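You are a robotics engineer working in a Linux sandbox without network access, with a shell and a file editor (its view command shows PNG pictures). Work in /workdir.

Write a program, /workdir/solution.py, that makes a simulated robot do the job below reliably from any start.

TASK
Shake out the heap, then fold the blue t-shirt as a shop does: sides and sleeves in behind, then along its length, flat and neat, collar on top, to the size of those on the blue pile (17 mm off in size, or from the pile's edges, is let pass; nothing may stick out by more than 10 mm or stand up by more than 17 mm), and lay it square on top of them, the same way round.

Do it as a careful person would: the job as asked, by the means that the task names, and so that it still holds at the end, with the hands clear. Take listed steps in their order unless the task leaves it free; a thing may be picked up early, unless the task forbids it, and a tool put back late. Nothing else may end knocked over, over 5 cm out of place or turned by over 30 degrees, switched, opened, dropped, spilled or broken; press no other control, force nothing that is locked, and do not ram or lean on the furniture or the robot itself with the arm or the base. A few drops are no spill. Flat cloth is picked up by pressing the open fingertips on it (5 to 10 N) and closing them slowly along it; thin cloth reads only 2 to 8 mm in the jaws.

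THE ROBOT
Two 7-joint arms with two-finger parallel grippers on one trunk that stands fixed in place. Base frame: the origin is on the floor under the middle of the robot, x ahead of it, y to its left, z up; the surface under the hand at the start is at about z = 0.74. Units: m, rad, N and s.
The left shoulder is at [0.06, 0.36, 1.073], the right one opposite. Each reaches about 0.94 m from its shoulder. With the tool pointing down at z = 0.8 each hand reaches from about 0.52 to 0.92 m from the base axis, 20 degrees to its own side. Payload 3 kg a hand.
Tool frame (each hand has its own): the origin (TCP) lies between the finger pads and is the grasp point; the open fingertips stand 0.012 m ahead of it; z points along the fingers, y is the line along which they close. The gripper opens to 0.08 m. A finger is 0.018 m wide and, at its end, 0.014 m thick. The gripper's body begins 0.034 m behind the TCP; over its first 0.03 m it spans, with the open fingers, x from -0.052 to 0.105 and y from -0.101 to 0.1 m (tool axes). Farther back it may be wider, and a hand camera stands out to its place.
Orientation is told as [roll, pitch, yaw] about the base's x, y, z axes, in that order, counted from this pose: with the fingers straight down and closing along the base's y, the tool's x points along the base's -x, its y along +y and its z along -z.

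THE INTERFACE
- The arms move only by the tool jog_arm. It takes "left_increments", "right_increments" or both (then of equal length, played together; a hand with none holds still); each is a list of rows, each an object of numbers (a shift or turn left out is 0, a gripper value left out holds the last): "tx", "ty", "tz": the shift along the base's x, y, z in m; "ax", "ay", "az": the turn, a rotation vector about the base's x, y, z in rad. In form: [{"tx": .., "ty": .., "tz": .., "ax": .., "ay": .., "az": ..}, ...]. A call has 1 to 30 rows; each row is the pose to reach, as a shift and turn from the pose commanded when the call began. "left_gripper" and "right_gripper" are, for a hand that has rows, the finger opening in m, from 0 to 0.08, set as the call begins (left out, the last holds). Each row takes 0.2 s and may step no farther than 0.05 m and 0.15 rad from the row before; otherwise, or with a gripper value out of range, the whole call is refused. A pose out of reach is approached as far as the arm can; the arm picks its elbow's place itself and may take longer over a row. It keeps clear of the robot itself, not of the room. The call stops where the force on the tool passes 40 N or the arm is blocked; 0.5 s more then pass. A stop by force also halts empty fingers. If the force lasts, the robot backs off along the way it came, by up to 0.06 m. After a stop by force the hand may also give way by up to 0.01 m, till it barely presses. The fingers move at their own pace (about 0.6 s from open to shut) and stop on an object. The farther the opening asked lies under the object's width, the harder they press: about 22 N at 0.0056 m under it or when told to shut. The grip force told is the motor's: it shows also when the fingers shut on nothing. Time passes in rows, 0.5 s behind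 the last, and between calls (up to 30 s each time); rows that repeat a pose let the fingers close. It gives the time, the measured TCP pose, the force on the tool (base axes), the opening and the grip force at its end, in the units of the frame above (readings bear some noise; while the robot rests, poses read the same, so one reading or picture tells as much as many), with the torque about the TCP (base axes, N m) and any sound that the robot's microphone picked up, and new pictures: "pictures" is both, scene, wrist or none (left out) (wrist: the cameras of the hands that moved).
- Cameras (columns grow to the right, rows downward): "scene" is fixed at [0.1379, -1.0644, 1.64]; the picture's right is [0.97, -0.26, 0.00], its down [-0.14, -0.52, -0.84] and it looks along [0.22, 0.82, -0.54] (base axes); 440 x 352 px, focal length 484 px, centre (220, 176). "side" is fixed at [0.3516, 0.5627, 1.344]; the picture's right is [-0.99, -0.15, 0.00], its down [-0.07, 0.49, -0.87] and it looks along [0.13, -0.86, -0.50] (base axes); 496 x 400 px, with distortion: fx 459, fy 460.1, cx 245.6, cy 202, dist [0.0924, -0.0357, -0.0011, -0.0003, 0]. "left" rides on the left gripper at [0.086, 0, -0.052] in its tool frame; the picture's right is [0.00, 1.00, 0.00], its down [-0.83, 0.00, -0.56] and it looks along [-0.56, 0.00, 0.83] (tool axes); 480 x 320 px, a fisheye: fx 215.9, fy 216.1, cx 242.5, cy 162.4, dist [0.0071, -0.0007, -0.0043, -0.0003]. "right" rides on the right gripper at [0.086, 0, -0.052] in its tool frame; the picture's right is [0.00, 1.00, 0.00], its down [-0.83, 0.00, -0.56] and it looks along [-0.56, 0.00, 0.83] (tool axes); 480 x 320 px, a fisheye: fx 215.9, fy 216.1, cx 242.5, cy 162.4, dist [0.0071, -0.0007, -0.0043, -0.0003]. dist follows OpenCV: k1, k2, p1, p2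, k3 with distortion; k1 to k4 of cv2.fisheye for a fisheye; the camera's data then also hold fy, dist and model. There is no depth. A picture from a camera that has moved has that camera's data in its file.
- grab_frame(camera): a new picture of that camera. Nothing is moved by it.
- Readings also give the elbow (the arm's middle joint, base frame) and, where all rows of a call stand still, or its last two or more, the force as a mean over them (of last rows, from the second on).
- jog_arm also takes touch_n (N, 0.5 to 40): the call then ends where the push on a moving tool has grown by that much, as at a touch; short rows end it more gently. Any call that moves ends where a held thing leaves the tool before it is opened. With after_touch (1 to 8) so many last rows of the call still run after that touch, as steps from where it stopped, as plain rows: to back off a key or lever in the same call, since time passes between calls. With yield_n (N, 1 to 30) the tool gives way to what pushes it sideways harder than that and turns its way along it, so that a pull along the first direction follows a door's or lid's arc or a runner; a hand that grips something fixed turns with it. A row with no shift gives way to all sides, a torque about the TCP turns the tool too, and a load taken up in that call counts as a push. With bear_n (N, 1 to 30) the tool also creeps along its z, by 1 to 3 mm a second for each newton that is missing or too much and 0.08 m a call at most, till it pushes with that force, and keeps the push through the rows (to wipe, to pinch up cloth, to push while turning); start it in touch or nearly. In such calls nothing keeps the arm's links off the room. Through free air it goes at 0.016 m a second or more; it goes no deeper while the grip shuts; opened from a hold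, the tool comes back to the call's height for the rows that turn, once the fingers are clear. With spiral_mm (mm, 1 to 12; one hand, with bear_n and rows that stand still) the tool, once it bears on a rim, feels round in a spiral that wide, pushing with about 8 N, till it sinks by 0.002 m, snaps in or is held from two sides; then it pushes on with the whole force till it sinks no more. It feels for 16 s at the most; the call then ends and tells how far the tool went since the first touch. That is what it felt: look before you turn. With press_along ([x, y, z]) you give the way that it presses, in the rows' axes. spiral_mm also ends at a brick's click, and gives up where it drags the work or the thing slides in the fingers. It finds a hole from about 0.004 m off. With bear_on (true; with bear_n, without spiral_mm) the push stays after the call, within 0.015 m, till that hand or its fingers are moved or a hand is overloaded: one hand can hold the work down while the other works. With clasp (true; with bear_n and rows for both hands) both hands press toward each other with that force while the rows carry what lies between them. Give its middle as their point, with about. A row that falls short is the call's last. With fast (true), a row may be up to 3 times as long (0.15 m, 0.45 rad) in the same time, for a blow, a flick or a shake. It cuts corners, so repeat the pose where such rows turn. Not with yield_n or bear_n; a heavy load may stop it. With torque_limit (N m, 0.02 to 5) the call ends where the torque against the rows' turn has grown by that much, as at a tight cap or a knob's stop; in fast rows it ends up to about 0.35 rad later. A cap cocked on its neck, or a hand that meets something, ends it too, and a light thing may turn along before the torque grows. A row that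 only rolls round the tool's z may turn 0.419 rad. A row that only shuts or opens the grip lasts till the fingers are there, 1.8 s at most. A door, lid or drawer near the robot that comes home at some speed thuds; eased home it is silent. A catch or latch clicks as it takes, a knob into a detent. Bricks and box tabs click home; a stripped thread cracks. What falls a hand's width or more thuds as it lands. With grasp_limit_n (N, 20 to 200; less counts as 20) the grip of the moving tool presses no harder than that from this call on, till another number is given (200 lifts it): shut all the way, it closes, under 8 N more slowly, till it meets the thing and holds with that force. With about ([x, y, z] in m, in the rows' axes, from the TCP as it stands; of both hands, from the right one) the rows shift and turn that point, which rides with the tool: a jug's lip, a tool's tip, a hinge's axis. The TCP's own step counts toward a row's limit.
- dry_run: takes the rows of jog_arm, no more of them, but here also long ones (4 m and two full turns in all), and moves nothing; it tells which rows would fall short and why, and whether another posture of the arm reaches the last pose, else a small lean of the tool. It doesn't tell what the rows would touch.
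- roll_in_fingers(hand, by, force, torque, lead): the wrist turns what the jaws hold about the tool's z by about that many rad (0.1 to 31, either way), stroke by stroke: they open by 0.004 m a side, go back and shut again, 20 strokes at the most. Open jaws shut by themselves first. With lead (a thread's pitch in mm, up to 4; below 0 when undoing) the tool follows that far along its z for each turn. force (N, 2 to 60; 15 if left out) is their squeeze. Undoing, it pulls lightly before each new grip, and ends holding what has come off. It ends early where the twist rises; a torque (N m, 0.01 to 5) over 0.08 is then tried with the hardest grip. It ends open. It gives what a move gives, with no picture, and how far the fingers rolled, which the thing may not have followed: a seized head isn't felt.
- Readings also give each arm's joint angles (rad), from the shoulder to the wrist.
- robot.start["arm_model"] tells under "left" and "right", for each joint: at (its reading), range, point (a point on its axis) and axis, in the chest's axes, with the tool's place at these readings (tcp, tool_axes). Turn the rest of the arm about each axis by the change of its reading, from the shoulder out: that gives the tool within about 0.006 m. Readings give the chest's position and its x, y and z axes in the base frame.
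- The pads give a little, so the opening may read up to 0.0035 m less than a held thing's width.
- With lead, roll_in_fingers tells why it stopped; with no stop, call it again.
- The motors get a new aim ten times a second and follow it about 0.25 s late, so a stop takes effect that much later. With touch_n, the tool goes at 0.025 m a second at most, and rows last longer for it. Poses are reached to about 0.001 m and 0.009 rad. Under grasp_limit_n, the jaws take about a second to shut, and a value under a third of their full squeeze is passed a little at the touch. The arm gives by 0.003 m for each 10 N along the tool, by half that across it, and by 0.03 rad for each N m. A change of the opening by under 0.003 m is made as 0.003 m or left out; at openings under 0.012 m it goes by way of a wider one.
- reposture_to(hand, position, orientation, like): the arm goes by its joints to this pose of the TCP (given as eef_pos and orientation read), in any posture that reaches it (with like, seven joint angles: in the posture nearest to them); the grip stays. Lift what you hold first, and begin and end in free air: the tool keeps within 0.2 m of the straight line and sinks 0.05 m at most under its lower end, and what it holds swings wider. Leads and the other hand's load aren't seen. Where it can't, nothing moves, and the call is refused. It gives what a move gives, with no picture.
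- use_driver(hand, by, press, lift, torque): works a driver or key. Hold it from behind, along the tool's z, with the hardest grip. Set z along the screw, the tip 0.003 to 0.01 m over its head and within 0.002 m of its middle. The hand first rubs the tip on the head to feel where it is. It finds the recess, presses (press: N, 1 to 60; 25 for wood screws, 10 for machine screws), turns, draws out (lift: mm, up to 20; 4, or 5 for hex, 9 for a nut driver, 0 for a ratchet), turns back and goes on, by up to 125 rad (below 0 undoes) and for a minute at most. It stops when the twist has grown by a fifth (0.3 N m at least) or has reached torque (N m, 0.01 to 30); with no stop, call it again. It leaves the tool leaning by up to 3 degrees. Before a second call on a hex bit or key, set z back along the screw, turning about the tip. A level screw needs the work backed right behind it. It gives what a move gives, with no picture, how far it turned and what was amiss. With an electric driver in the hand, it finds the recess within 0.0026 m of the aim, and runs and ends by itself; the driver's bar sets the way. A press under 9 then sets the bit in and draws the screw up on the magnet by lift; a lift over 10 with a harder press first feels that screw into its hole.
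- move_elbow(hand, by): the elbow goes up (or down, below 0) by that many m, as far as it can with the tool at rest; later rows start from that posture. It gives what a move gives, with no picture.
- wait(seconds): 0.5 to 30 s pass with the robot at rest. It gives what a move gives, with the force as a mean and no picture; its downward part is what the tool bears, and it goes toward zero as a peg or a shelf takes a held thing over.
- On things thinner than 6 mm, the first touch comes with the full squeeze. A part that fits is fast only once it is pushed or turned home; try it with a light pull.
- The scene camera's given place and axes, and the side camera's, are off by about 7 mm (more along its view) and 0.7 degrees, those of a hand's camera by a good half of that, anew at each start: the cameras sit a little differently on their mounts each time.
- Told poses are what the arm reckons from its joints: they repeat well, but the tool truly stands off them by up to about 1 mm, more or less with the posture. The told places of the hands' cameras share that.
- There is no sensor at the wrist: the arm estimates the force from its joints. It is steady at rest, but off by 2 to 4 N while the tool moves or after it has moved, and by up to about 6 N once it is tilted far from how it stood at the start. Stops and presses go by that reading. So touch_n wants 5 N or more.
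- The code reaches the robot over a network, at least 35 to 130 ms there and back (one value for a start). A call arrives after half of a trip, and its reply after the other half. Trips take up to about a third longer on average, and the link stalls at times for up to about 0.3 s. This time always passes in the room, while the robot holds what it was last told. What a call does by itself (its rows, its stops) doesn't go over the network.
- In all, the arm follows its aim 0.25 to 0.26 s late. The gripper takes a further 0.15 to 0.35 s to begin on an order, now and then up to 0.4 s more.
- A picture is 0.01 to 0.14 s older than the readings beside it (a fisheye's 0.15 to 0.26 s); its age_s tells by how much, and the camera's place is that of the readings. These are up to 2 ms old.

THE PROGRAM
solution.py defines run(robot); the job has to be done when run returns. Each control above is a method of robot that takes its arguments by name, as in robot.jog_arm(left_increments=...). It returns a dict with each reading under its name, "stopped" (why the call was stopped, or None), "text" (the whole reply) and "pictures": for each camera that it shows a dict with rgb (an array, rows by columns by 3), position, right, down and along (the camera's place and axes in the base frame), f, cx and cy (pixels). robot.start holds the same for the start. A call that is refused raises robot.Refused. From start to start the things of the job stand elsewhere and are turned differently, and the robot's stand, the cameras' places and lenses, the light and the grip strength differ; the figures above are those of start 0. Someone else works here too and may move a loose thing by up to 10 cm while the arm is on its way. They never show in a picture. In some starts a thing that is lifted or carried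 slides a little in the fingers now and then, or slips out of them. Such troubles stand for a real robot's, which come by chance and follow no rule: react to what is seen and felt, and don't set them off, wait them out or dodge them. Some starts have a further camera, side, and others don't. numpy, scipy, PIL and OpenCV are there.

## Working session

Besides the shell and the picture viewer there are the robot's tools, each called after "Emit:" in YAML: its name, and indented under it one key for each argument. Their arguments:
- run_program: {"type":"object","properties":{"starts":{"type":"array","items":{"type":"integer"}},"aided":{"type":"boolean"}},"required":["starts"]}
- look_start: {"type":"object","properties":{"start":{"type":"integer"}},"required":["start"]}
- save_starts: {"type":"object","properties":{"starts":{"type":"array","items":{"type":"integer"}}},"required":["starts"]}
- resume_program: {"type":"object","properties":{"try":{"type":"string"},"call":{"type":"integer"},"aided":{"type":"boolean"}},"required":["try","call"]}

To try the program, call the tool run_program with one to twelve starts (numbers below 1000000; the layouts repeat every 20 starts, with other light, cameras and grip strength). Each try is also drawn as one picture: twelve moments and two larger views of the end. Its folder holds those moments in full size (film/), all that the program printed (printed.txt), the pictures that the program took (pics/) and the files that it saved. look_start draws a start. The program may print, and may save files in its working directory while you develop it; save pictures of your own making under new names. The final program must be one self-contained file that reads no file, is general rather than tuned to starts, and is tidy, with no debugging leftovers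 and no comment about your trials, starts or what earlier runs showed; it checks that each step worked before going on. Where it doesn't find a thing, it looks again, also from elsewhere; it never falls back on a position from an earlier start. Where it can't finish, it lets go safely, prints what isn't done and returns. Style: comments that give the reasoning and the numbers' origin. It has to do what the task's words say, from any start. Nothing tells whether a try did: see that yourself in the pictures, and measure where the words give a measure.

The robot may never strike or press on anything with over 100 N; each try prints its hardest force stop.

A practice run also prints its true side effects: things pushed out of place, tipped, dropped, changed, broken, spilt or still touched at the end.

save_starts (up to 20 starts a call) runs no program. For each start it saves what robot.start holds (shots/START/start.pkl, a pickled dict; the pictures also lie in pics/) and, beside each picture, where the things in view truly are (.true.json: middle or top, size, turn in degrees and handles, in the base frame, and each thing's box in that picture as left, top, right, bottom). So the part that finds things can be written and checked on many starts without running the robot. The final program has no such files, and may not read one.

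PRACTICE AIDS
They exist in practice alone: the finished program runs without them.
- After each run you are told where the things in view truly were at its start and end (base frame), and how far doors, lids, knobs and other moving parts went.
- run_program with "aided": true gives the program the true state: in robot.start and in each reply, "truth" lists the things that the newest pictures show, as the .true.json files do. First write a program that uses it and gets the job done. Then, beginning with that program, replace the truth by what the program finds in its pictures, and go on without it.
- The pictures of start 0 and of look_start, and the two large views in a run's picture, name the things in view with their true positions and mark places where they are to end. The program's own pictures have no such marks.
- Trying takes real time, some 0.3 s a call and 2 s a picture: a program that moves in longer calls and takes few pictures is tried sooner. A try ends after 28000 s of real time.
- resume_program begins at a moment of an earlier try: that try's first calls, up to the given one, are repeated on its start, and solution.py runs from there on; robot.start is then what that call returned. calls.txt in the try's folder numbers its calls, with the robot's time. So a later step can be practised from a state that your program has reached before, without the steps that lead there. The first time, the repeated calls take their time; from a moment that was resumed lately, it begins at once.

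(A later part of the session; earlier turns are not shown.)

```bash
cd /workdir && ls && ls src dev && wc -l src/*.py dev/*.py && cat dev/build.sh && cat src/a_arms.py
```

```text
dev
pics
runs
shots
solution.py
src
start0
view
dev:
build.sh
dv.py
e1.py
e10.py
e11.py
e12.py
e13.py
e14.py
e15.py
e2.py
e3.py
e4.py
e5.py
e6.py
e7.py
e8.py
e9.py
fake.py
hook.py
kin.py
last.py
lg.sh
lib0.py
lib1.py
mont.py
show.py
t_cal.py
t_pile.py
t_tab.py
vis.py
x1.py
x2.py

src:
a_arms.py
b_eyes.py
c_shape.py
d_job.py
   209 src/a_arms.py
   268 src/b_eyes.py
    45 src/c_shape.py
   382 src/d_job.py
    29 dev/dv.py
    13 dev/e1.py
    17 dev/e10.py
    10 dev/e11.py
    17 dev/e12.py
    17 dev/e13.py
    17 dev/e14.py
    10 dev/e15.py
    34 dev/e2.py
    21 dev/e3.py
    23 dev/e4.py
    31 dev/e5.py
    33 dev/e6.py
    21 dev/e7.py
    46 dev/e8.py
    13 dev/e9.py
    61 dev/fake.py
    53 dev/hook.py
    41 dev/kin.py
    10 dev/last.py
   131 dev/lib0.py
   227 dev/lib1.py
    16 dev/mont.py
    10 dev/show.py
    31 dev/t_cal.py
    14 dev/t_pile.py
    11 dev/t_tab.py
    26 dev/vis.py
    29 dev/x1.py
    20 dev/x2.py
  1936 total
#!/bin/bash
cd /workdir; cat src/*.py > /tmp/core.py; cat src/*.py dev/hook.py "$@" > solution.py; python3 -m pyflakes solution.py 2>/dev/null | head
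import cv2
import numpy as np
from scipy.optimize import least_squares
from scipy.spatial.transform import Rotation

HANDS = ("left", "right")
SIDE = {"left": 1, "right": -1}
OTHER = {"left": "right", "right": "left"}
QUARTER = np.pi / 2
TABLE = 0.74                                # height of the work top, from the task
SHOULDER = np.array([0.06, 0.36, 1.073])    # the left one, from the task


class Setback(Exception):
    """A step did not work out; the job goes on from a fresh look at the table."""


class GiveUp(Exception):
    """The job cannot be finished."""


def unit(vector):
    return np.asarray(vector, float) / np.linalg.norm(vector)


def heading(angle):
    return np.array([np.cos(angle), np.sin(angle)])


def bearing(vector):
    return float(np.arctan2(vector[1], vector[0]))


def leftward(vector):
    return np.array([-vector[1], vector[0]])


def wrap(angle):
    return (angle + np.pi) % (2 * np.pi) - np.pi


# ---------------------------------------------------------------------------------- hand poses
# A pose is [x, y, z, yaw, lean x, lean y]. At yaw 0 the jaws close along y and the camera sits on
# the robot's side of the hand; the lean tips the fingers from straight down toward that direction.
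# Such poses can be blended linearly, and the wrist then turns the way that its joint allows.

FINGERS_DOWN = np.diag([-1.0, 1.0, -1.0])
# The last joint runs from -3.65 to 2.08 rad (arm_model). As yaw, counted from the arm's own
# direction and positive where the camera swings outward, that is this range, less 0.25 each side.
WRIST_RANGE = (-1.83, 3.40)
# Points on the underside of the gripper's body and of its camera, in tool axes (from the task).
HAND_UNDERSIDE = np.array([[x, y, -0.034] for x in (-0.052, -0.01, 0.035) for y in np.linspace(-0.101, 0.101, 11)]
                          + [[x, y, -0.034] for x in (0.055, 0.075, 0.095, 0.115) for y in (-0.03, 0, 0.03)])


def pose_at(xy, z, yaw=0.0, lean=(0.0, 0.0)):
    return np.array([xy[0], xy[1], z, yaw, lean[0], lean[1]], float)


def tipping(lean):
    return Rotation.from_rotvec([lean[1], -lean[0], 0.0])


def attitude(pose):
    return (tipping(pose[4:]) * Rotation.from_rotvec([0, 0, pose[3]])).as_matrix() @ FINGERS_DOWN


def from_shoulder(hand, xy):
    return np.asarray(xy[:2]) - SHOULDER[:2] * [1, SIDE[hand]]


def wrist_turn(hand, xy, yaw):
    return -SIDE[hand] * (yaw - bearing(from_shoulder(hand, xy)))


def unwound(hand, xy, yaw):
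    """The same yaw, plus the whole turns that bring it nearest to the middle of the wrist's range."""
    offset = wrist_turn(hand, xy, yaw) - np.mean(WRIST_RANGE)
    return yaw - SIDE[hand] * (wrap(offset) - offset)


def wrist_limited(hand, xy, yaw):
    turn = wrist_turn(hand, xy, yaw)
    return yaw - SIDE[hand] * (np.clip(turn, *WRIST_RANGE) - turn)


def wrist_distance(hand, pose):
    """Shoulder to wrist centre, which lies 0.207 m behind the TCP and 0.088 m inward (arm_model)."""
    fingers = attitude(pose)[:, 2]
    flange = pose[:3] - 0.207 * fingers - SHOULDER * [1, SIDE[hand], 1]
    return np.linalg.norm(flange - 0.088 * unit(flange - (flange @ fingers) * fingers))


def within_reach(hand, pose):
    """The pose, leaned just enough to keep the wrist where the elbow's range lets it go."""
    pose = pose.copy()
    outward = unit(from_shoulder(hand, pose))
    for _ in range(45):
        distance = wrist_distance(hand, pose)
        if 0.18 <= distance <= 0.685:
            break
        pose[4:] += 0.015 * outward * (1 if distance > 0.5 else -1)
    return pose


def hands_gap(first, second):
    """The least distance, seen from above, between the bodies of two hands in these poses."""
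    first, second = ((pose[:3] + HAND_UNDERSIDE @ attitude(pose).T)[:, :2] for pose in (first, second))
    return np.linalg.norm(first[:, None] - second, axis=-1).min()


class Arms:
    """Moves the hands through poses, and raises Setback where they do not get there."""

    def __init__(self, robot):
        self.robot = robot
        self.state = dict(robot.start)

    def call(self, name, **arguments):
        try:
            reply = getattr(self.robot, name)(**arguments)
        except self.robot.Refused as refusal:
            raise Setback(f"{name} was refused: {refusal}") from refusal
        self.state.update(reply)
        return reply

    def attitude(self, hand):
        return Rotation.from_euler("xyz", self.state[hand + "_orientation"]).as_matrix() @ FINGERS_DOWN

    def pose(self, hand):
        position, axes = self.state[hand + "_eef_pos"], self.attitude(hand)
        lean = axes[:2, 2] / np.sinc(np.arccos(np.clip(-axes[2, 2], -1, 1)) / np.pi)
        yaw = bearing(-tipping(lean).inv().apply(axes[:, 0]))
        return pose_at(position, position[2], unwound(hand, position, yaw), lean)

    def holds(self, hand):
        # Empty jaws shut to 0.5 mm or less; cloth keeps them 2 mm or more apart.
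        return 0.001 < self.state[hand + "_width"] < 0.025

    def rows(self, hand, poses):
        start, axes = self.pose(hand)[:3], self.attitude(hand)
        steps = [np.r_[pose[:3] - start, Rotation.from_matrix(attitude(pose) @ axes.T).as_rotvec()]
                 for pose in poses]
        return [dict(zip(("tx", "ty", "tz", "ax", "ay", "az"), step.tolist())) for step in steps]

    def follow(self, paths, opening=None, **options):
        """Plays equally long lists of poses, one for each hand that moves."""
        paths = {hand: [within_reach(hand, pose) for pose in path] for hand, path in paths.items()}
        count, done = len(next(iter(paths.values()))), 0
        while done < count:
            # A call takes 30 rows, and its rotation vectors have to stay short of half a turn.
            end = done + 1
            while end < min(count, done + 30) and all(
                    abs(path[end][3] - path[done][3]) < 2.3 for path in paths.values()):
                end += 1
            arguments = {hand + "_increments": self.rows(hand, path[done:end]) for hand, path in paths.items()}
            if opening is not None:
                arguments.update({hand + "_gripper": opening for hand in paths})
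            reply = self.call("jog_arm", **arguments, **options)
            if reply["stopped"]:
                if "touch_n" in options and all(self.holds(hand) for hand in paths):
                    return
                raise Setback(f"a move was stopped: {reply['stopped']}")
            for hand, path in paths.items():
                if "bear_n" not in options and np.linalg.norm(self.pose(hand)[:3] - path[end - 1][:3]) > 0.015:
                    raise Setback(f"the {hand} arm fell short")
            done = end

    def line(self, goals, step=0.04, turn=0.12, start=None):
        """Straight paths to the goal poses, in rows no longer than step (m) and turn (rad)."""
        start = start or {hand: self.pose(hand) for hand in goals}
        changes = {hand: within_reach(hand, goal) - start[hand] for hand, goal in goals.items()}
        count = int(max(1, *(np.ceil(max(np.linalg.norm(change[:3]) / step, np.linalg.norm(change[3:]) / turn))
                             for change in changes.values())))
        return {hand: [start[hand] + change * (row + 1) / count for row in range(count)]
                for hand, change in changes.items()}

    def move(self, *waypoints, step=0.04, turn=0.12, rest=0, opening=None, **options):
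        """Goes through the waypoints (each a dict of hand: pose) without a halt, then rests some rows."""
        paths = {hand: [self.pose(hand)] for hand in waypoints[0]}
        for goals in waypoints:
            leg = self.line(goals, step, turn, {hand: path[-1] for hand, path in paths.items()})
            paths = {hand: path + leg[hand] for hand, path in paths.items()}
        self.follow({hand: path[1:] + path[-1:] * rest for hand, path in paths.items()}, opening, **options)

    def dash(self, *waypoints, **options):
        """A quick move of empty hands through free air."""
        self.move(*waypoints, step=0.09, turn=0.3, fast=True, **options)

    def shifted(self, hands, shift):
        return {hand: self.pose(hand) + np.r_[shift, 0, 0, 0] for hand in hands}

    def stay(self, hands, **options):
        self.follow({hand: [self.pose(hand)] for hand in hands}, **options)

    def straighten_elbow(self, hand, always=False):
        """Over many moves the elbow creeps sideways; this puts it back upright, with the hand in place."""
        joints = self.state[hand + "_joint angles"]
        if not always and abs(joints[2]) < 0.35 and abs(joints[4]) < 0.8:
            return
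        pose = self.pose(hand)
        swing = -SIDE[hand] * bearing(from_shoulder(hand, pose))
        upright = [swing, 0.1, 0.0, 1.7, 0.0, 1.6, -wrist_turn(hand, pose, pose[3])]
        try:
            self.call("reposture_to", hand=hand, position=list(self.state[hand + "_eef_pos"]),
                      orientation=list(self.state[hand + "_orientation"]), like=[float(a) for a in upright])
        except Setback:
            pass    # nothing has moved, and the present posture still works
```

```bash
cd /workdir && cat src/b_eyes.py src/c_shape.py
```

```text
# ------------------------------------------------------------------------------------- pictures
# Pictures of the hand cameras are redrawn as maps: the view from straight above onto a level
# plane. A map's rows run along x and its columns along y.

CELL = 0.002    # about one camera pixel from half a metre up
MAP_ORIGIN = np.array([0.12, -0.72])
MAP_XY = MAP_ORIGIN + CELL * np.stack(np.indices((470, 630)), axis=-1)
CAMERA_ON_HAND = np.array([0.086, 0.0, -0.052])     # from the task, in tool axes
CAMERA_SLANT = np.arctan2(0.56, 0.83)               # it looks toward the fingers by this angle
FINGER_ROW = 0.66                                   # share of the picture's rows above the fingers


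def camera_over(xy, z, yaw=0.0, tilt=0.25):
    """The hand pose that puts its camera at this place, looking down and ahead by tilt."""
    pose = pose_at(xy, z, yaw, (tilt - CAMERA_SLANT) * heading(yaw))
    pose[:3] -= attitude(pose) @ CAMERA_ON_HAND
    return pose


def project(picture, points, error):
    """Pixels of base-frame points; error is the mount's shift and turn, in the camera's axes."""
    axes = np.array([picture["right"], picture["down"], picture["along"]])
    local = ((points - picture["position"]) @ axes.T - error[:3]) @ Rotation.from_rotvec(error[3:]).as_matrix()
    radius = np.hypot(local[..., 0], local[..., 1]) + 1e-12
    angle = np.arctan2(radius, local[..., 2])
    scale = angle * np.polyval([*picture["dist"][::-1], 1], angle ** 2) / radius
    return local[..., :2] * scale[..., None] * [picture["f"], picture["fy"]] + [picture["cx"], picture["cy"]]


def disc(diameter):
    size = 2 * int(round(diameter / CELL / 2)) + 1
    return cv2.getStructuringElement(cv2.MORPH_ELLIPSE, (size, size))


def morph(mask, operation, diameter):
    return cv2.morphologyEx(mask.astype(np.uint8), operation, disc(diameter)) > 0


def grown(mask, margin):
    return clearance(mask) <= margin


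def clearance(mask):
    """For each cell, the distance to the nearest cell of the mask."""
    return CELL * cv2.distanceTransform((~mask).astype(np.uint8), cv2.DIST_L2, cv2.DIST_MASK_PRECISE)


def area(mask):
    return mask.sum() * CELL ** 2


def blobs(mask, least_area):
    """The connected parts of a mask that cover least_area (m^2) or more, largest first."""
    _, labels, stats, _ = cv2.connectedComponentsWithStats(mask.astype(np.uint8))
    areas = stats[1:, cv2.CC_STAT_AREA] * CELL ** 2
    return [labels == index + 1 for index in np.argsort(-areas) if areas[index] >= least_area]


def outline(mask):
    """Base-frame points round the largest part of a mask, counter-clockwise from above."""
    contours, _ = cv2.findContours(mask.astype(np.uint8), cv2.RETR_EXTERNAL, cv2.CHAIN_APPROX_NONE)
    return MAP_ORIGIN + CELL * max(contours, key=cv2.contourArea)[:, 0, ::-1]


def polygon_mask(corners):
    cells = np.round((np.asarray(corners) - MAP_ORIGIN)[:, ::-1] / CELL * 16).astype(np.int32)
    return cv2.fillPoly(np.zeros(MAP_XY.shape[:2], np.uint8), [cells], 1, shift=4) > 0


def hull_mask(points):
    return polygon_mask(cv2.convexHull(np.asarray(points, np.float32))[:, 0])


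def sample(layer, points):
    cells = np.round((np.asarray(points) - MAP_ORIGIN) / CELL).astype(int)
    cells = np.clip(cells, 0, np.array(layer.shape[:2]) - 1)
    return layer[cells[..., 0], cells[..., 1]]


class View:
    """One picture as a map at height z, sorted into blue cloth, its white print and bare wood."""

    def __init__(self, picture, error, z):
        self.eye, self.z = np.asarray(picture["position"]), z
        pixels = project(picture, np.dstack([MAP_XY, np.full(MAP_XY.shape[:2], z)]), error).astype(np.float32)
        height, width = picture["rgb"].shape[:2]
        off_centre = np.linalg.norm(pixels - [picture["cx"], picture["cy"]], axis=-1)
        # The fisheye's image circle is as wide as the picture, and dark at its rim.
        self.seen = (pixels[..., 1] > 1) & (pixels[..., 1] < FINGER_ROW * height) & (off_centre < 0.46 * width)
        colour = cv2.remap(picture["rgb"].astype(np.float32), pixels, None, cv2.INTER_LINEAR)
        self.colour = cv2.GaussianBlur(colour, (0, 0), 0.6) + 1
        red, green, blue = np.moveaxis(self.colour, -1, 0)

        # These ratios do not depend on the light's strength. Blueness is about 0.5 on the cloth,
        # -0.4 on wood and near 0 on anything white or grey; the share of green tells wood from
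        # red or yellow things, and the cloth from teal ones.
        blueness = (blue - red) / (blue + red)
        hue = (green - blue) / np.maximum(red - blue, 1)
        warm = self.seen & (blueness < -0.15)
        wood_blueness, wood_hue = (np.median(blueness[warm]), np.median(hue[warm])) if warm.any() else (-0.4, 0.55)
        self.wood = self.seen & (np.abs(blueness / wood_blueness - 1.1) < 0.5) & (np.abs(hue - wood_hue) < 0.22)
        bluish = self.seen & (blue > 1.15 * green)
        core = morph(bluish & (blueness > 0.22), cv2.MORPH_OPEN, 0.006)
        core |= bluish & (blueness > 0.12) & grown(core, 0.04)     # seen aslant, the cloth has a pale sheen
        # Where blue is nearly level with red, a blurred edge is half cloth and half wood.
        blue_cloth = self.seen & grown(core, 0.004) & (blueness > -0.05)

        # The print is what is neither blue nor wood within the cloth's hull, an emblem's radius
        # deep at most; it lies on the outline where a fold crosses it.
        inner, self.cloth = np.zeros_like(core), np.zeros_like(core)
        for blob in blobs(blue_cloth, 0.002):      # anything smaller is some other blue thing
            inner |= hull_mask(outline(blob)) & grown(blob, 0.05)
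            self.cloth |= blob
        inner &= self.seen & ~grown(morph(self.wood, cv2.MORPH_OPEN, 0.008), 0.003)
        self.cloth |= inner
        # The print reflects about four times as much red as the cloth; its edge lies halfway.
        self.white = inner & (red > 2.5 * np.median(red[core])) if core.any() else inner

    def shadow_of(self, corners, top):
        """The cells that a block with this footprint, from the table up to top, covers in the map."""
        scales = [(self.eye[2] - self.z) / (self.eye[2] - z) for z in (TABLE, top)]
        return hull_mask(np.vstack([self.eye[:2] + (corners - self.eye[:2]) * scale for scale in scales]))

    def raised(self, mask, height):
        """Where the cells of a mask lie if what they show stands this much higher than the map."""
        scale = 1 - height / (self.eye[2] - self.z)
        row, column = (1 - scale) * (self.eye[:2] - MAP_ORIGIN) / CELL
        shrink = np.array([[scale, 0, column], [0, scale, row]])
        return cv2.warpAffine(mask.astype(np.uint8), shrink, mask.shape[::-1], flags=cv2.INTER_NEAREST) > 0

    def emblem_near(self, place, within):
        """The middle of the whole, round emblem that lies nearest to place, or None."""
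        found = []
        for blob in blobs(morph(self.white, cv2.MORPH_OPEN, 0.04), 0.004):    # the opening drops the lettering
            rim = outline(blob)
            middle = MAP_XY[polygon_mask(rim)].mean(axis=0)
            radii = np.linalg.norm(rim - middle, axis=1)
            if radii.std() < 0.07 * radii.mean() and self.seen[grown(blob, 0.006)].all():
                found.append((np.linalg.norm(middle - place), tuple(middle)))
        return np.array(min(found)[1]) if found and min(found)[0] < within else None


class Frame:
    """A place and a direction on the table: v runs along a shirt toward its collar, u to v's left."""

    def __init__(self, origin, along):
        self.origin, self.along = np.asarray(origin, float), unit(along)
        self.across = leftward(self.along)

    def at(self, u, v):
        return self.origin + np.multiply.outer(u, self.across) + np.multiply.outer(v, self.along)

    def local(self, points):
        offset = np.asarray(points) - self.origin
        return offset @ self.across, offset @ self.along


class Pile(Frame):
    """The top shirt of the pile, measured in a view from above; the origin is its middle."""

    def __init__(self, view, emblem):
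        offset = MAP_XY - emblem
        distance = np.linalg.norm(offset, axis=-1)
        blob = next(part for part in blobs(view.cloth & (distance < 0.19), 0) if sample(part, emblem))
        rim = outline(blob)
        gap = np.minimum(clearance(blob ^ morph(blob, cv2.MORPH_ERODE, 0.004)), 0.006)

        # A folded shirt is its own mirror image, and the cap on the gaps discounts a heap that touches it.
        def lopsidedness(frame):
            u, v = frame.local(rim)
            return sample(gap, frame.at(-u, v)).mean()
        axis = min((Frame(emblem + shift * leftward(heading(angle)), heading(angle))
                    for angle in np.radians(np.arange(0, 180, 0.5)) for shift in (-0.002, 0, 0.002)),
                   key=lopsidedness)
        # The lettering lies under the emblem, on the side away from the collar.
        lettering = view.white & blob & (distance > 0.055) & (distance < 0.09)
        if lettering.any() and offset[lettering].mean(axis=0) @ axis.along > 0:
            axis = Frame(axis.origin, -axis.along)

        u, v = axis.local(rim)
        flank = (np.abs(v - 0.03) < 0.07) & (np.abs(u) < 0.11)
        middle = np.abs(u) < 0.065
        if not ((flank & (u > 0)).any() and (flank & (u < 0)).any()):
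            raise Setback("the pile's sides are hidden")
        left, right = np.median(u[flank & (u > 0)]), np.median(u[flank & (u < 0)])
        fold, collar = np.median(v[middle & (v < 0)]), v[middle].max()
        super().__init__(axis.at((left + right) / 2, (fold + collar) / 2), axis.along)
        self.width, self.length, self.top, self.emblem = left - right, collar - fold, view.z, emblem

    def corners(self, margin=0.0):
        return self.at((self.width / 2 + margin) * np.array([1, -1, -1, 1]),
                       (self.length / 2 + margin) * np.array([1, 1, -1, -1]))


def shirt_in(views, pile):
    """The mask of the largest piece of cloth beside the pile, or None."""
    cloth = np.any([view.cloth & ~view.shadow_of(pile.corners(0.016), pile.top) for view in views], axis=0)
    # Raised cloth looks wider than it is; where any view shows wood, there is none.
    cloth &= ~np.any([grown(view.wood, 0.003) & ~view.cloth for view in views], axis=0)
    parts = blobs(morph(cloth, cv2.MORPH_OPEN, 0.004), 0.002)
    return polygon_mask(outline(parts[0])) if parts else None


class Table:
    """What lies where on the table, from several views at the table's height."""

    THING = 0.085   # every other thing is taken to be this tall, as a basket or a small bottle is

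    def __init__(self, views, pile, earlier=None):
        hidden = [view.shadow_of(pile.corners(0.016), pile.top) for view in views]
        self.shirt = shirt_in(views, pile)
        self.white = np.any([view.white & ~shadow for view, shadow in zip(views, hidden)], axis=0)
        self.whole = self.shirt is not None and np.any([view.seen for view in views], axis=0)[grown(self.shirt, 0.01)].all()

        if earlier is None:
            top = blobs(morph(np.any([view.wood for view in views], axis=0), cv2.MORPH_OPEN, 0.012), 0)[0]
            depth = top.sum(axis=0)
            free_run = top[:, depth > 0.9 * depth.max()]
            self.edge = MAP_ORIGIN[0] + CELL * np.median(free_run.argmax(axis=0))
            self.wall = MAP_ORIGIN[0] + CELL * (len(top) - 1 - np.median(free_run[::-1].argmax(axis=0)))
        else:
            self.edge, self.wall = earlier.edge, earlier.wall
        beyond = (MAP_XY[..., 0] < self.edge + 0.01) | (MAP_XY[..., 0] > self.wall - 0.02)

        # Each camera reports the things on its own side. A glint on the wood shows in one view
        # only, a real thing in all. What is seen may be a thing's foot or its head, so both count.
        bare = [view.wood | grown(view.cloth, 0.006) | shadow for view, shadow in zip(views, hidden)]
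        bare = [morph(open_, cv2.MORPH_CLOSE, 0.008) & view.seen for view, open_ in zip(views, bare)]
        never_bare = ~np.any(bare, axis=0)
        aside = [np.abs(MAP_XY[..., 1] - view.eye[1]) for view in views]
        found, known = np.zeros_like(beyond), np.zeros_like(beyond)
        for view, open_, distance in zip(views, bare, aside):
            own = view.seen & (distance < np.min(aside, axis=0) + 0.02)
            known |= own
            for part in blobs(own & ~open_ & ~beyond, 0.0001):
                if (part & never_bare).any():
                    found |= part | view.raised(part, self.THING)
        self.things = morph(found, cv2.MORPH_CLOSE, 0.04) | (~known & ~beyond & (earlier.things if earlier else True))

        on_pile = polygon_mask(pile.corners(0.016))
        self.height = np.select([MAP_XY[..., 0] > self.wall - 0.015, grown(self.things, 0.006), on_pile],
                                [1.0, self.THING, pile.top - TABLE + 0.004], 0.0)
        self.hand_room = clearance(self.height >= self.THING)
        self.cloth_room = clearance(self.things | beyond | on_pile)

    def has_room_for(self, pose, opening):
        """Whether a hand in this pose stays off the things, the pile and the wall."""
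        axes = attitude(pose)
        underside = pose[:3] + HAND_UNDERSIDE @ axes.T
        fingers = pose[:2] + np.outer([-1, 0, 1], axes[:2, 1]) * (opening / 2 + 0.014)
        return bool(np.all(underside[:, 2] - TABLE >= np.maximum(sample(self.height, underside[:, :2]), 0.012))
                    and np.all(pose[2] - TABLE >= sample(self.height, fingers)))

    def best_place(self, places, shape):
        """The frame among places that leaves most room round a shape.

        Each row of shape is (u, v, room): a point of the cloth, and the room that a hand needs
        there to pinch it later (0 if none has to).
        """
        u, v, room = np.transpose(shape)

        def margin(place):
            points = place.at(u, v)
            spare = np.minimum(sample(self.cloth_room, points), sample(self.hand_room, points) - room)
            return np.sort(np.minimum(spare, 0.04))[:4] @ [1, 0.3, 0.1, 0.1]
        return max(places, key=margin)


# ----------------------------------------------------------------------------- the shirt's shape
# One half of the flat shirt's outline as (u, v) from the middle of its hem, measured in pictures:
# hem corner, armpit, the two ends of the cuff, shoulder, collar tip and neck.
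HALF_SHIRT = np.array([(0.157, 0.0), (0.16, 0.255), (0.205, 0.255), (0.24, 0.335),
                       (0.135, 0.385), (0.052, 0.43), (0.0, 0.42)])
SHIRT = np.vstack([HALF_SHIRT, HALF_SHIRT[-2::-1] * [-1, 1]])
HEM_CORNER, ARMPIT, CUFF_LOW, CUFF_TIP, SHOULDER_TOP, COLLAR_TIP, NECK = HALF_SHIRT


def just_inside(mask, tip):
    """Where to pinch a tip of the cloth: about 12 mm in from both edges of a square corner."""
    return MAP_XY[mask & (np.linalg.norm(MAP_XY - tip, axis=-1) < 0.028)].mean(axis=0)


def farthest(points, direction):
    return points[np.argmax(points @ direction)]


def find_hem(shirt):
    """The hem's frame and its corners (left, right), if it lies open: a straight edge of its width
    with a square corner at each end, which no other edge of the shirt has."""
    rim = outline(shirt)
    tips = cv2.approxPolyDP(cv2.convexHull(rim.astype(np.float32)), 0.003, True)[:, 0]
    best, best_score = None, 0
    for left in tips:
        for right in tips:
            half = np.linalg.norm(left - right) / 2
            if not 0.8 < half / HEM_CORNER[0] < 1.08:
                continue
            hem = Frame((left + right) / 2, leftward(right - left))
            across, along = np.linspace(-1, 1, 15), np.linspace(0.025, 0.12, 6)
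            inside = sample(shirt, hem.at(*np.meshgrid(across * (half - 0.025), along))).mean()
            beside = sample(shirt, hem.at(*np.meshgrid([-half - 0.035, half + 0.035], along))).mean()
            below = sample(shirt, hem.at(across * half, np.full(15, -0.02))).mean()
            score = inside - beside - below
            if score > 0.88 and score + half > best_score:
                best, best_score = (hem, left, right), score + half
    if best is None:
        return None
    hem, *corners = best
    left, right = (farthest(rim[np.linalg.norm(rim - corner, axis=1) < 0.04], side * hem.across - hem.along)
                   for side, corner in zip((1, -1), corners))
    return Frame((left + right) / 2, leftward(right - left)), left, right
```

```bash
cd /workdir && cat src/d_job.py
```

```text
# -------------------------------------------------------------------------------------- the job

CLEAR = TABLE + 0.19    # hands pass over the heap (0.13 m) and all other things at this height
FINGERTIP = 0.012       # the fingertips stand this far ahead of the TCP, from the task


class Job:
    def __init__(self, robot):
        self.arms = Arms(robot)
        self.error = {hand: np.zeros(6) for hand in HANDS}     # of the cameras' mounts
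        self.pile = self.table = None
        self.middle = 0.05      # y of the middle of the free stretch of table, till it has been seen
        self.twist = {}         # of each hand that shares the shirt, against the line between them

    # -------------------------------------------------------------------------------- looking

    def picture(self, hand):
        return self.arms.call("grab_frame", camera=hand)["pictures"][hand]

    def rise(self, hands=HANDS):
        low = [hand for hand in hands if self.arms.pose(hand)[2] < CLEAR - 0.02]
        if low:
            self.arms.dash({hand: self.arms.pose(hand) * [1, 1, 0, 1, 1, 1] + [0, 0, CLEAR, 0, 0, 0] for hand in low})

    @staticmethod
    def parked(hand):
        return pose_at((0.45, 0.42 * SIDE[hand]), 1.08)

    def go(self, goals, opening=0.08):
        """Takes empty hands to poses well over the table, by way of their own sides if they get in each other's way."""
        self.rise(goals)
        try:
            self.arms.dash(goals, opening=opening, rest=1)
        except Setback:
            for hand in goals:
                try:
                    self.arms.dash({hand: np.r_[self.parked(hand)[:3], self.arms.pose(hand)[3:]]})
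                except Setback:
                    pass    # the other hand may have to leave first
            for hand in goals:
                self.arms.straighten_elbow(hand, always=True)
            self.arms.dash({hand: self.parked(hand) for hand in goals}, goals, opening=opening, rest=1)

    def find_pile(self):
        """Looks for the emblem on top of the pile, from one place after another."""
        top = self.pile.top if self.pile else TABLE + 0.04      # two folded shirts, till it is measured
        places = [self.pile.emblem + [0.05, 0]] if self.pile else []
        for place in places + [(0.5, -0.33), (0.55, -0.5), (0.5, -0.1), (0.62, -0.3)]:
            self.go({"right": camera_over(place, 1.22), "left": self.parked("left")})
            picture = self.picture("right")
            emblem = View(picture, self.error["right"], top).emblem_near(place, 0.25)
            if emblem is not None:
                return np.r_[emblem, top], picture
        raise GiveUp("the blue pile was not found")

    def calibrate(self):
        """Finds how the hand cameras truly sit, from the pile's emblem as seen from several sides.

        Their given places are some 4 mm and 0.4 degrees off, which is a third of all that the fold
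        may miss by. The error turns with the hand while the emblem stays, so both can be solved for.
        """
        for _ in range(3):
            emblem, picture = self.find_pile()
            pictures = [("right", picture)]
            # Offset from the emblem, height, yaw and tilt: near and far, and from opposite sides.
            for hand, offset, z, yaw, tilt in (
                    ("right", (0.03, 0.0), 1.0, 0.0, 0.2), ("right", (0.15, -0.06), 1.1, 1.5, 0.3),
                    ("right", (0.1, -0.02), 1.0, 2.9, 0.6), ("right", (0.1, -0.02), 1.25, 2.9, 0.35),
                    ("left", (0.0, 0.28), 1.05, 0.0, 0.25), ("left", (0.0, 0.27), 1.03, -1.57, 0.9),
                    ("left", (0.05, 0.25), 1.1, -3.0, 0.4)):
                aside = pose_at((0.45, min(emblem[1] - 0.12, -0.42)), 1.08) if hand == "left" else self.parked("left")
                if pictures[-1][0] != hand:
                    self.go({OTHER[hand]: aside})
                try:
                    self.go({hand: camera_over(emblem[:2] + offset, z, yaw, tilt)})
                except Setback:
                    pass    # a picture from where the hand got to serves as well
                pictures.append((hand, self.picture(hand)))

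            sights = []
            for hand, picture in pictures:
                seen_at = View(picture, np.zeros(6), emblem[2]).emblem_near(emblem[:2], 0.15)
                if seen_at is not None:
                    sights.append((HANDS.index(hand), picture, project(picture, np.r_[seen_at, emblem[2]], np.zeros(6))))

            def misfit(unknowns):
                errors = unknowns[3:].reshape(2, 6)
                pixels = [project(picture, unknowns[:3], errors[index]) - pixel for index, picture, pixel in sights]
                # Each is weighed by its spread: 0.4 px, and 2.5 mm and 0.0045 rad about each axis.
                return np.r_[np.ravel(pixels) / 0.4, np.ravel(errors / np.repeat([0.0025, 0.0045], 3))]
            fit = least_squares(misfit, np.r_[emblem, np.zeros(12)], x_scale=0.003)
            # A worse fit than 2 px means that the pile was moved meanwhile.
            if len(sights) >= 6 and np.abs(fit.fun[:-12]).max() < 5:
                self.error = dict(zip(HANDS, fit.x[3:].reshape(2, 6)))
                return fit.x[:3]
        raise GiveUp("the hand cameras could not be checked against the pile")

    def measure_pile(self, emblem):
        """From close above, where the top shirt hides the flanks of those beneath."""
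        for _ in range(3):
            self.go({"right": camera_over(emblem[:2] + [0.03, 0], 1.08, tilt=0.2), "left": self.parked("left")})
            view = View(self.picture("right"), self.error["right"], emblem[2])
            seen_at = view.emblem_near(emblem[:2], 0.15)
            if seen_at is not None and np.linalg.norm(seen_at - emblem[:2]) < 0.02:
                self.pile = Pile(view, seen_at)
                return
            emblem = self.find_pile()[0] if seen_at is None else np.r_[seen_at, emblem[2]]
        raise Setback("the pile could not be measured")

    def look(self):
        """Maps the table anew with both cameras, and from more places if the shirt is not all in view."""
        x = min(self.table.edge + 0.24, 0.53) if self.table else 0.5
        views = []
        for tilt, spread in ((0.28, 0.22), (0.6, 0.22), (0.1, 0.36)):
            self.go({hand: camera_over((x, self.middle + spread * SIDE[hand]), 1.22, tilt=tilt) for hand in HANDS})
            for hand in HANDS:
                self.arms.straighten_elbow(hand)
            pictures = {hand: self.picture(hand) for hand in HANDS}
            views += [View(pictures[hand], self.error[hand], TABLE + 0.003) for hand in HANDS]
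            if len(views) == 2:
                emblem = View(pictures["right"], self.error["right"], self.pile.top).emblem_near(self.pile.emblem, 0.13)
                if emblem is not None and np.linalg.norm(emblem - self.pile.emblem) > 0.005:
                    self.measure_pile(np.r_[emblem, self.pile.top])
                if self.table is None:
                    continue    # the first map has to reach the wall
            self.table = Table(views, self.pile, self.table)
            if self.table.whole:
                break
        if self.table.shirt is None:
            raise Setback("the shirt was not found")

    def site(self):
        """The hem's frame for folding: collar at the table's front edge, where both hands reach all of the shirt."""
        room = [0.11, 0, 0, 0.05, 0, 0, 0]      # a hand needs more at the hem than along a cuff
        shape = np.c_[SHIRT, room + room[-2::-1]]
        shape = np.vstack([shape, (shape + np.roll(shape, 1, axis=0)) * [0.5, 0.5, 0] / 1])
        x = self.table.edge + 0.035 + COLLAR_TIP[1]
        place = self.table.best_place([Frame((x, y), (-1, 0)) for y in sorted(np.arange(-0.2, 0.2, 0.005), key=abs)], shape)
        self.middle = place.origin[1]
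        return place

    # -------------------------------------------------------------------------------- handling

    def pinch_pose(self, hand, xy, yaw, opening, beside=None):
        """A pose with the fingertips on the table at xy, as near to this yaw as the room allows."""
        options = []
        for change in np.radians(np.arange(-180, 180, 15)):
            pose = within_reach(hand, pose_at(xy, TABLE + FINGERTIP, unwound(hand, xy, yaw + change)))
            if wrist_limited(hand, xy, pose[3]) != pose[3] or not self.table.has_room_for(pose, opening):
                continue
            if beside is not None and hands_gap(pose, beside) < 0.05:
                continue
            # The line of closing matters more than the camera's side; a lean along that line lifts one finger.
            uneven = abs(attitude(pose)[2, 1])
            options.append((abs(np.sin(change)) + 0.2 * abs(change) + 5 * uneven, len(options), pose))
        if not options or np.linalg.norm(min(options)[2][4:]) > 0.5:
            raise Setback(f"no room for the {hand} hand at the cloth")
        return min(options)[2]

    def pinch(self, poses, opening, depth=0.007):
        """Presses the open fingertips on the cloth (7 N, of the task's 5 to 10) and closes them along it."""
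        arms = self.arms
        goals = {hand: pose + [0, 0, CLEAR - pose[2], 0, 0, 0] for hand, pose in poses.items()}
        goals.update({hand: self.parked(hand) for hand in HANDS if hand not in poses and not arms.holds(hand)})
        self.go(goals, opening)
        arms.move({hand: pose + [0, 0, depth, 0, 0, 0] for hand, pose in poses.items()})
        arms.follow({hand: [arms.pose(hand)] * 2 for hand in poses}, bear_n=7)
        arms.stay(poses, opening=0, bear_n=7, grasp_limit_n=60)
        self.check_hold(poses)

    def check_hold(self, hands):
        for hand in hands:
            if not self.arms.holds(hand):
                raise Setback(f"the {hand} hand has no cloth in it")

    def pinch_both(self, left, right, opening=0.035):
        """Takes two points with the cameras turned outward, so that the shirt will hang square between the jaws."""
        course = bearing(left - right) - QUARTER
        poses = {"left": self.pinch_pose("left", left, course - QUARTER, opening)}
        poses["right"] = self.pinch_pose("right", right, course + QUARTER, opening, beside=poses["left"])
        self.pinch(poses, opening)
        self.note_twist()

    def shared_hold(self):
        """Where both hands are, as [x, y, z, course, span]; the left hand is on the left of the course."""
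        left, right = (self.arms.pose(hand)[:3] for hand in HANDS)
        return np.r_[(left + right) / 2, wrap(bearing(left - right) - QUARTER), np.linalg.norm((left - right)[:2])]

    def note_twist(self):
        course = self.shared_hold()[3]
        self.twist = {hand: self.arms.pose(hand)[3] - course for hand in HANDS}

    def hold_poses(self, hold):
        poses = {}
        for hand in HANDS:
            xy = hold[:2] + SIDE[hand] * hold[4] / 2 * leftward(heading(hold[3]))
            poses[hand] = pose_at(xy, hold[2], wrist_limited(hand, xy, hold[3] + self.twist[hand]))
        return poses

    def carry(self, *holds, step=0.04, **options):
        """Moves both hands through shared holds, in legs short enough to keep the span while they turn."""
        waypoints, last = [], self.shared_hold()
        for hold in map(np.asarray, holds):
            legs = int(np.ceil(abs(hold[3] - last[3]) / 0.25 + 1e-9))
            waypoints += [self.hold_poses(last + (hold - last) * (leg + 1) / legs) for leg in range(legs)]
            last = hold
        self.arms.move(*waypoints, step=step, **options)
        self.check_hold(HANDS)

    def shake(self, hands):
        up, down = self.arms.shifted(hands, (0, 0, 0)), self.arms.shifted(hands, (0, 0, -0.08))
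        self.arms.follow({hand: [down[hand], up[hand]] * 3 + [up[hand]] for hand in hands}, fast=True)
        self.check_hold(hands)

    def stretch(self, most):
        """Draws the hands apart till the cloth between them is taut, and gives that span."""
        hold = self.shared_hold()
        self.carry(np.r_[hold[:4], most], step=0.01, touch_n=6)
        return self.shared_hold()[4] - 0.006    # at 6 N each arm and the cloth have given a little

    def release(self, hands, onward=(0, 0), lift=0.008):
        """Opens the jaws and strokes the pinched bit flat in the direction onward, then lifts off."""
        self.arms.stay(hands, opening=0.03)
        onward = np.asarray(onward, float)
        self.arms.move(*(self.arms.shifted(hands, np.r_[onward * share, up])
                         for share, up in ((0.25, lift), (0.6, lift), (1, lift), (1, 0.03), (1, 0.07))))

    def let_go(self):
        """Puts down whatever is held, on the free part of the table, and opens the hands."""
        holding = [hand for hand in HANDS if self.arms.holds(hand) and self.arms.pose(hand)[2] > TABLE + 0.15]
        try:
            if holding:
                shift = [self.table.edge + 0.22, self.middle] - np.mean([self.arms.pose(h)[:2] for h in holding], axis=0)
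                idle = {hand: self.parked(hand) for hand in HANDS if hand not in holding}
                if idle:
                    self.go(idle)
                self.arms.move(self.arms.shifted(holding, np.r_[shift, 0]))
                self.arms.move({hand: self.arms.pose(hand) * [1, 1, 0, 1, 1, 1] + [0, 0, TABLE + 0.14, 0, 0, 0]
                                for hand in holding})
        except Setback:
            pass    # then it is let go where it is
        self.arms.stay(HANDS, opening=0.04)
        self.rise()

    # --------------------------------------------------------------------------- shaking out

    def pinch_rim(self):
        """Takes the shirt by a part that sticks out, where fewest layers lie; gives the hand that has it."""
        shirt = self.table.shirt
        centre, rim = MAP_XY[shirt].mean(axis=0), outline(shirt)
        tips = [farthest(rim, heading(angle)) for angle in np.radians(np.arange(0, 360, 20))]
        for tip in sorted(tips, key=lambda tip: area(shirt & (np.linalg.norm(MAP_XY - tip, axis=-1) < 0.05))):
            hand = "left" if tip[1] > centre[1] else "right"
            try:
                pose = self.pinch_pose(hand, just_inside(shirt, tip), bearing(centre - tip), 0.045)
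            except Setback:
                continue
            self.pinch({hand: pose}, 0.045)
            return hand
        raise Setback("no edge of the shirt can be reached")

    def trail(self, hand):
        """Shakes the shirt from one hand and draws it down along the table like a rope, lowest point first."""
        x, side = self.table.edge + 0.2, SIDE[hand]
        start, end = (x, self.middle - 0.17 * side), (x, self.middle + 0.24 * side)
        self.go({OTHER[hand]: pose_at((0.4, -0.52 * side), 1.1)})
        here = self.arms.pose(hand)
        # No point of the shirt is farther than 0.52 m from another.
        self.arms.move({hand: pose_at(here, max(here[2], TABLE + 0.3), here[3])},
                       {hand: pose_at(start, TABLE + 0.55, -side * QUARTER)}, step=0.045, turn=0.14)
        self.shake([hand])
        self.arms.move({hand: pose_at(end, TABLE + 0.13, -side * QUARTER, (0, -0.25 * side))}, step=0.045)
        self.check_hold([hand])

    def pinch_far_end(self, hand):
        """Takes the end of the trailed shirt that is farthest from the other hand: a hem corner or a cuff."""
        holder = self.arms.pose(OTHER[hand])
        for x in (holder[0] + 0.04, holder[0] + 0.12):
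            self.go({hand: camera_over((x, self.middle + 0.18 * SIDE[hand]), 1.15)})
            shirt = shirt_in([View(self.picture(hand), self.error[hand], TABLE + 0.005)], self.pile)
            if shirt is not None:
                rim = outline(shirt)
                rim = rim[SIDE[hand] * (rim[:, 1] - holder[1]) > 0.12]
                if len(rim):
                    tip = rim[np.argmax(np.linalg.norm(rim - holder[:2], axis=1))]
                    pose = self.pinch_pose(hand, just_inside(shirt, tip), bearing(holder[:2] - tip), 0.045, holder)
                    return self.pinch({hand: pose}, 0.045)
        raise Setback("the end of the trailed shirt was not found")

    def lay(self, end, span, length, height, swerve=0.0, step=0.035):
        """Draws the hanging shirt down along a 45 degree slope, so that it comes to lie flat behind the hands.

        The hands finish at the frame end, heading along it; with a swerve they come in on a curve.
        """
        course = bearing(end.along)
        holds = [np.r_[end.origin, TABLE + height, course, span]]
        legs = 5 if swerve else 1
        for leg in range(legs):
            run = (length - height) / legs
            turned = course + swerve * ((leg + 1) / legs) ** 1.5
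            xy = holds[0][:2] - run * heading((turned + holds[0][3]) / 2)
            holds.insert(0, np.r_[xy, holds[0][2] + run, turned, span])
        self.carry(holds[0])
        if not all(self.table.has_room_for(within_reach(hand, pose), 0.03)
                   for hand, pose in self.hold_poses(holds[-1]).items()):
            holds[-1][2] = TABLE + Table.THING - 0.02       # the hands' bodies then stay above all things
        self.carry(*holds[1:], step=step, fast=step > 0.05)
        self.release(HANDS, 0.02 * end.along)

    def hang(self, z, span):
        """Lifts the shirt in both hands till it hangs free over the front of the table, and shakes it."""
        hold = self.shared_hold()
        low = np.r_[hold[:2], max(hold[2], TABLE + 0.1), hold[3], min(hold[4], span)]
        half = np.r_[(hold[:2] + [self.table.edge + 0.18, self.middle]) / 2, TABLE + 0.25, hold[3] / 3, low[4]]
        self.carry(low, half, np.r_[self.table.edge + 0.16, self.middle, z, 0, low[4]], step=0.045)
        self.shake(HANDS)

    def shake_out(self):
        """From any tangle to the shirt laid out double along its diagonal; gives the frame of that line.

        The lowest point of a hanging shirt is a hem corner or a cuff, and hung from that, the
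        lowest is the cuff or corner opposite.
        """
        hand = self.pinch_rim()
        for turn in range(5):
            self.trail(hand)
            hand = OTHER[hand]
            self.pinch_far_end(hand)
            self.note_twist()
            if turn > 0:
                self.hang(TABLE + 0.42, 0.33)
                span = self.stretch(0.52)
                if span > 0.41 or turn == 4:    # a hem corner and the far cuff are held 0.46 m apart
                    break
                self.carry(np.r_[self.shared_hold()[:4], span - 0.04])
            self.arms.stay([OTHER[hand]], opening=0.06)
            self.arms.move(self.arms.shifted([OTHER[hand]], (0, -0.05 * SIDE[hand], 0.05)))
        self.carry(np.r_[self.shared_hold()[:4], span - 0.015])
        self.shake(HANDS)
        # Either end may be the cuff; the other cuff then lies 0.31 m behind the line, off its middle.
        shape = [(side * u, v, room) for side in (1, -1) for u, v, room in ((0.24, 0, 0.06), (0.11, -0.31, 0.07), (0.2, -0.15, 0))]
        places = [Frame((self.table.edge + x, self.middle + y), heading(course))
                  for course in (0, 0.2, -0.2, 0.4, -0.4, 0.55, -0.55) for x in (0.36, 0.38, 0.4, 0.34) for y in np.arange(-0.08, 0.08, 0.01)]
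        place = self.table.best_place(places, shape)
        self.lay(place, span - 0.01, 0.33, 0.03)
        return place

    def lay_by_cuffs(self, line):
        """From the diagonal fold to the shirt hung by both cuffs and laid with its hem free."""
        shirt = self.table.shirt
        rim = outline(shirt)
        loose = farthest(rim, -line.along)
        side = -np.sign(line.local(loose)[0])
        held = farthest(rim, side * line.across + 0.3 * line.along)
        left, right = sorted((just_inside(shirt, held), just_inside(shirt, loose)), key=lambda point: -point[1])
        self.pinch_both(left, right)
        self.hang(TABLE + 0.44, 0.40)
        span = self.stretch(0.48)
        self.lay(Frame((self.table.edge + 0.42, self.middle - 0.01), (1, 0)), span - 0.005, 0.37, 0.04)

    def face_up(self):
        return area(self.table.white & morph(self.table.shirt, cv2.MORPH_ERODE, 0.016)) > 0.0003

    def lay_by_hem(self, hem, left, right):
        """Hangs the shirt by its hem corners and lays it on the folding site, if it can face down.

        The corner in the left hand decides which face ends on top. Where the arms would have to
        cross for that, the hem is first laid pointing away from the robot, so that either hand can
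        take either corner.
        """
        left, right = (just_inside(self.table.shirt, corner) for corner in ((left, right) if self.face_up() else (right, left)))
        direct = unit(left - right)[1] > -0.3
        self.pinch_both(*((left, right) if direct else (right, left)))
        self.hang(TABLE + 0.48, 0.30)
        span = self.stretch(0.31)
        if direct:
            self.lay(Frame(self.site().origin - [0.01, 0], (1, 0)), span, 0.42, 0.025, step=self.pace)
        else:
            self.lay(Frame((self.table.edge + 0.27, self.middle - 0.14), (0, -1)), span, 0.40, 0.025, swerve=0.9)
        return direct
```

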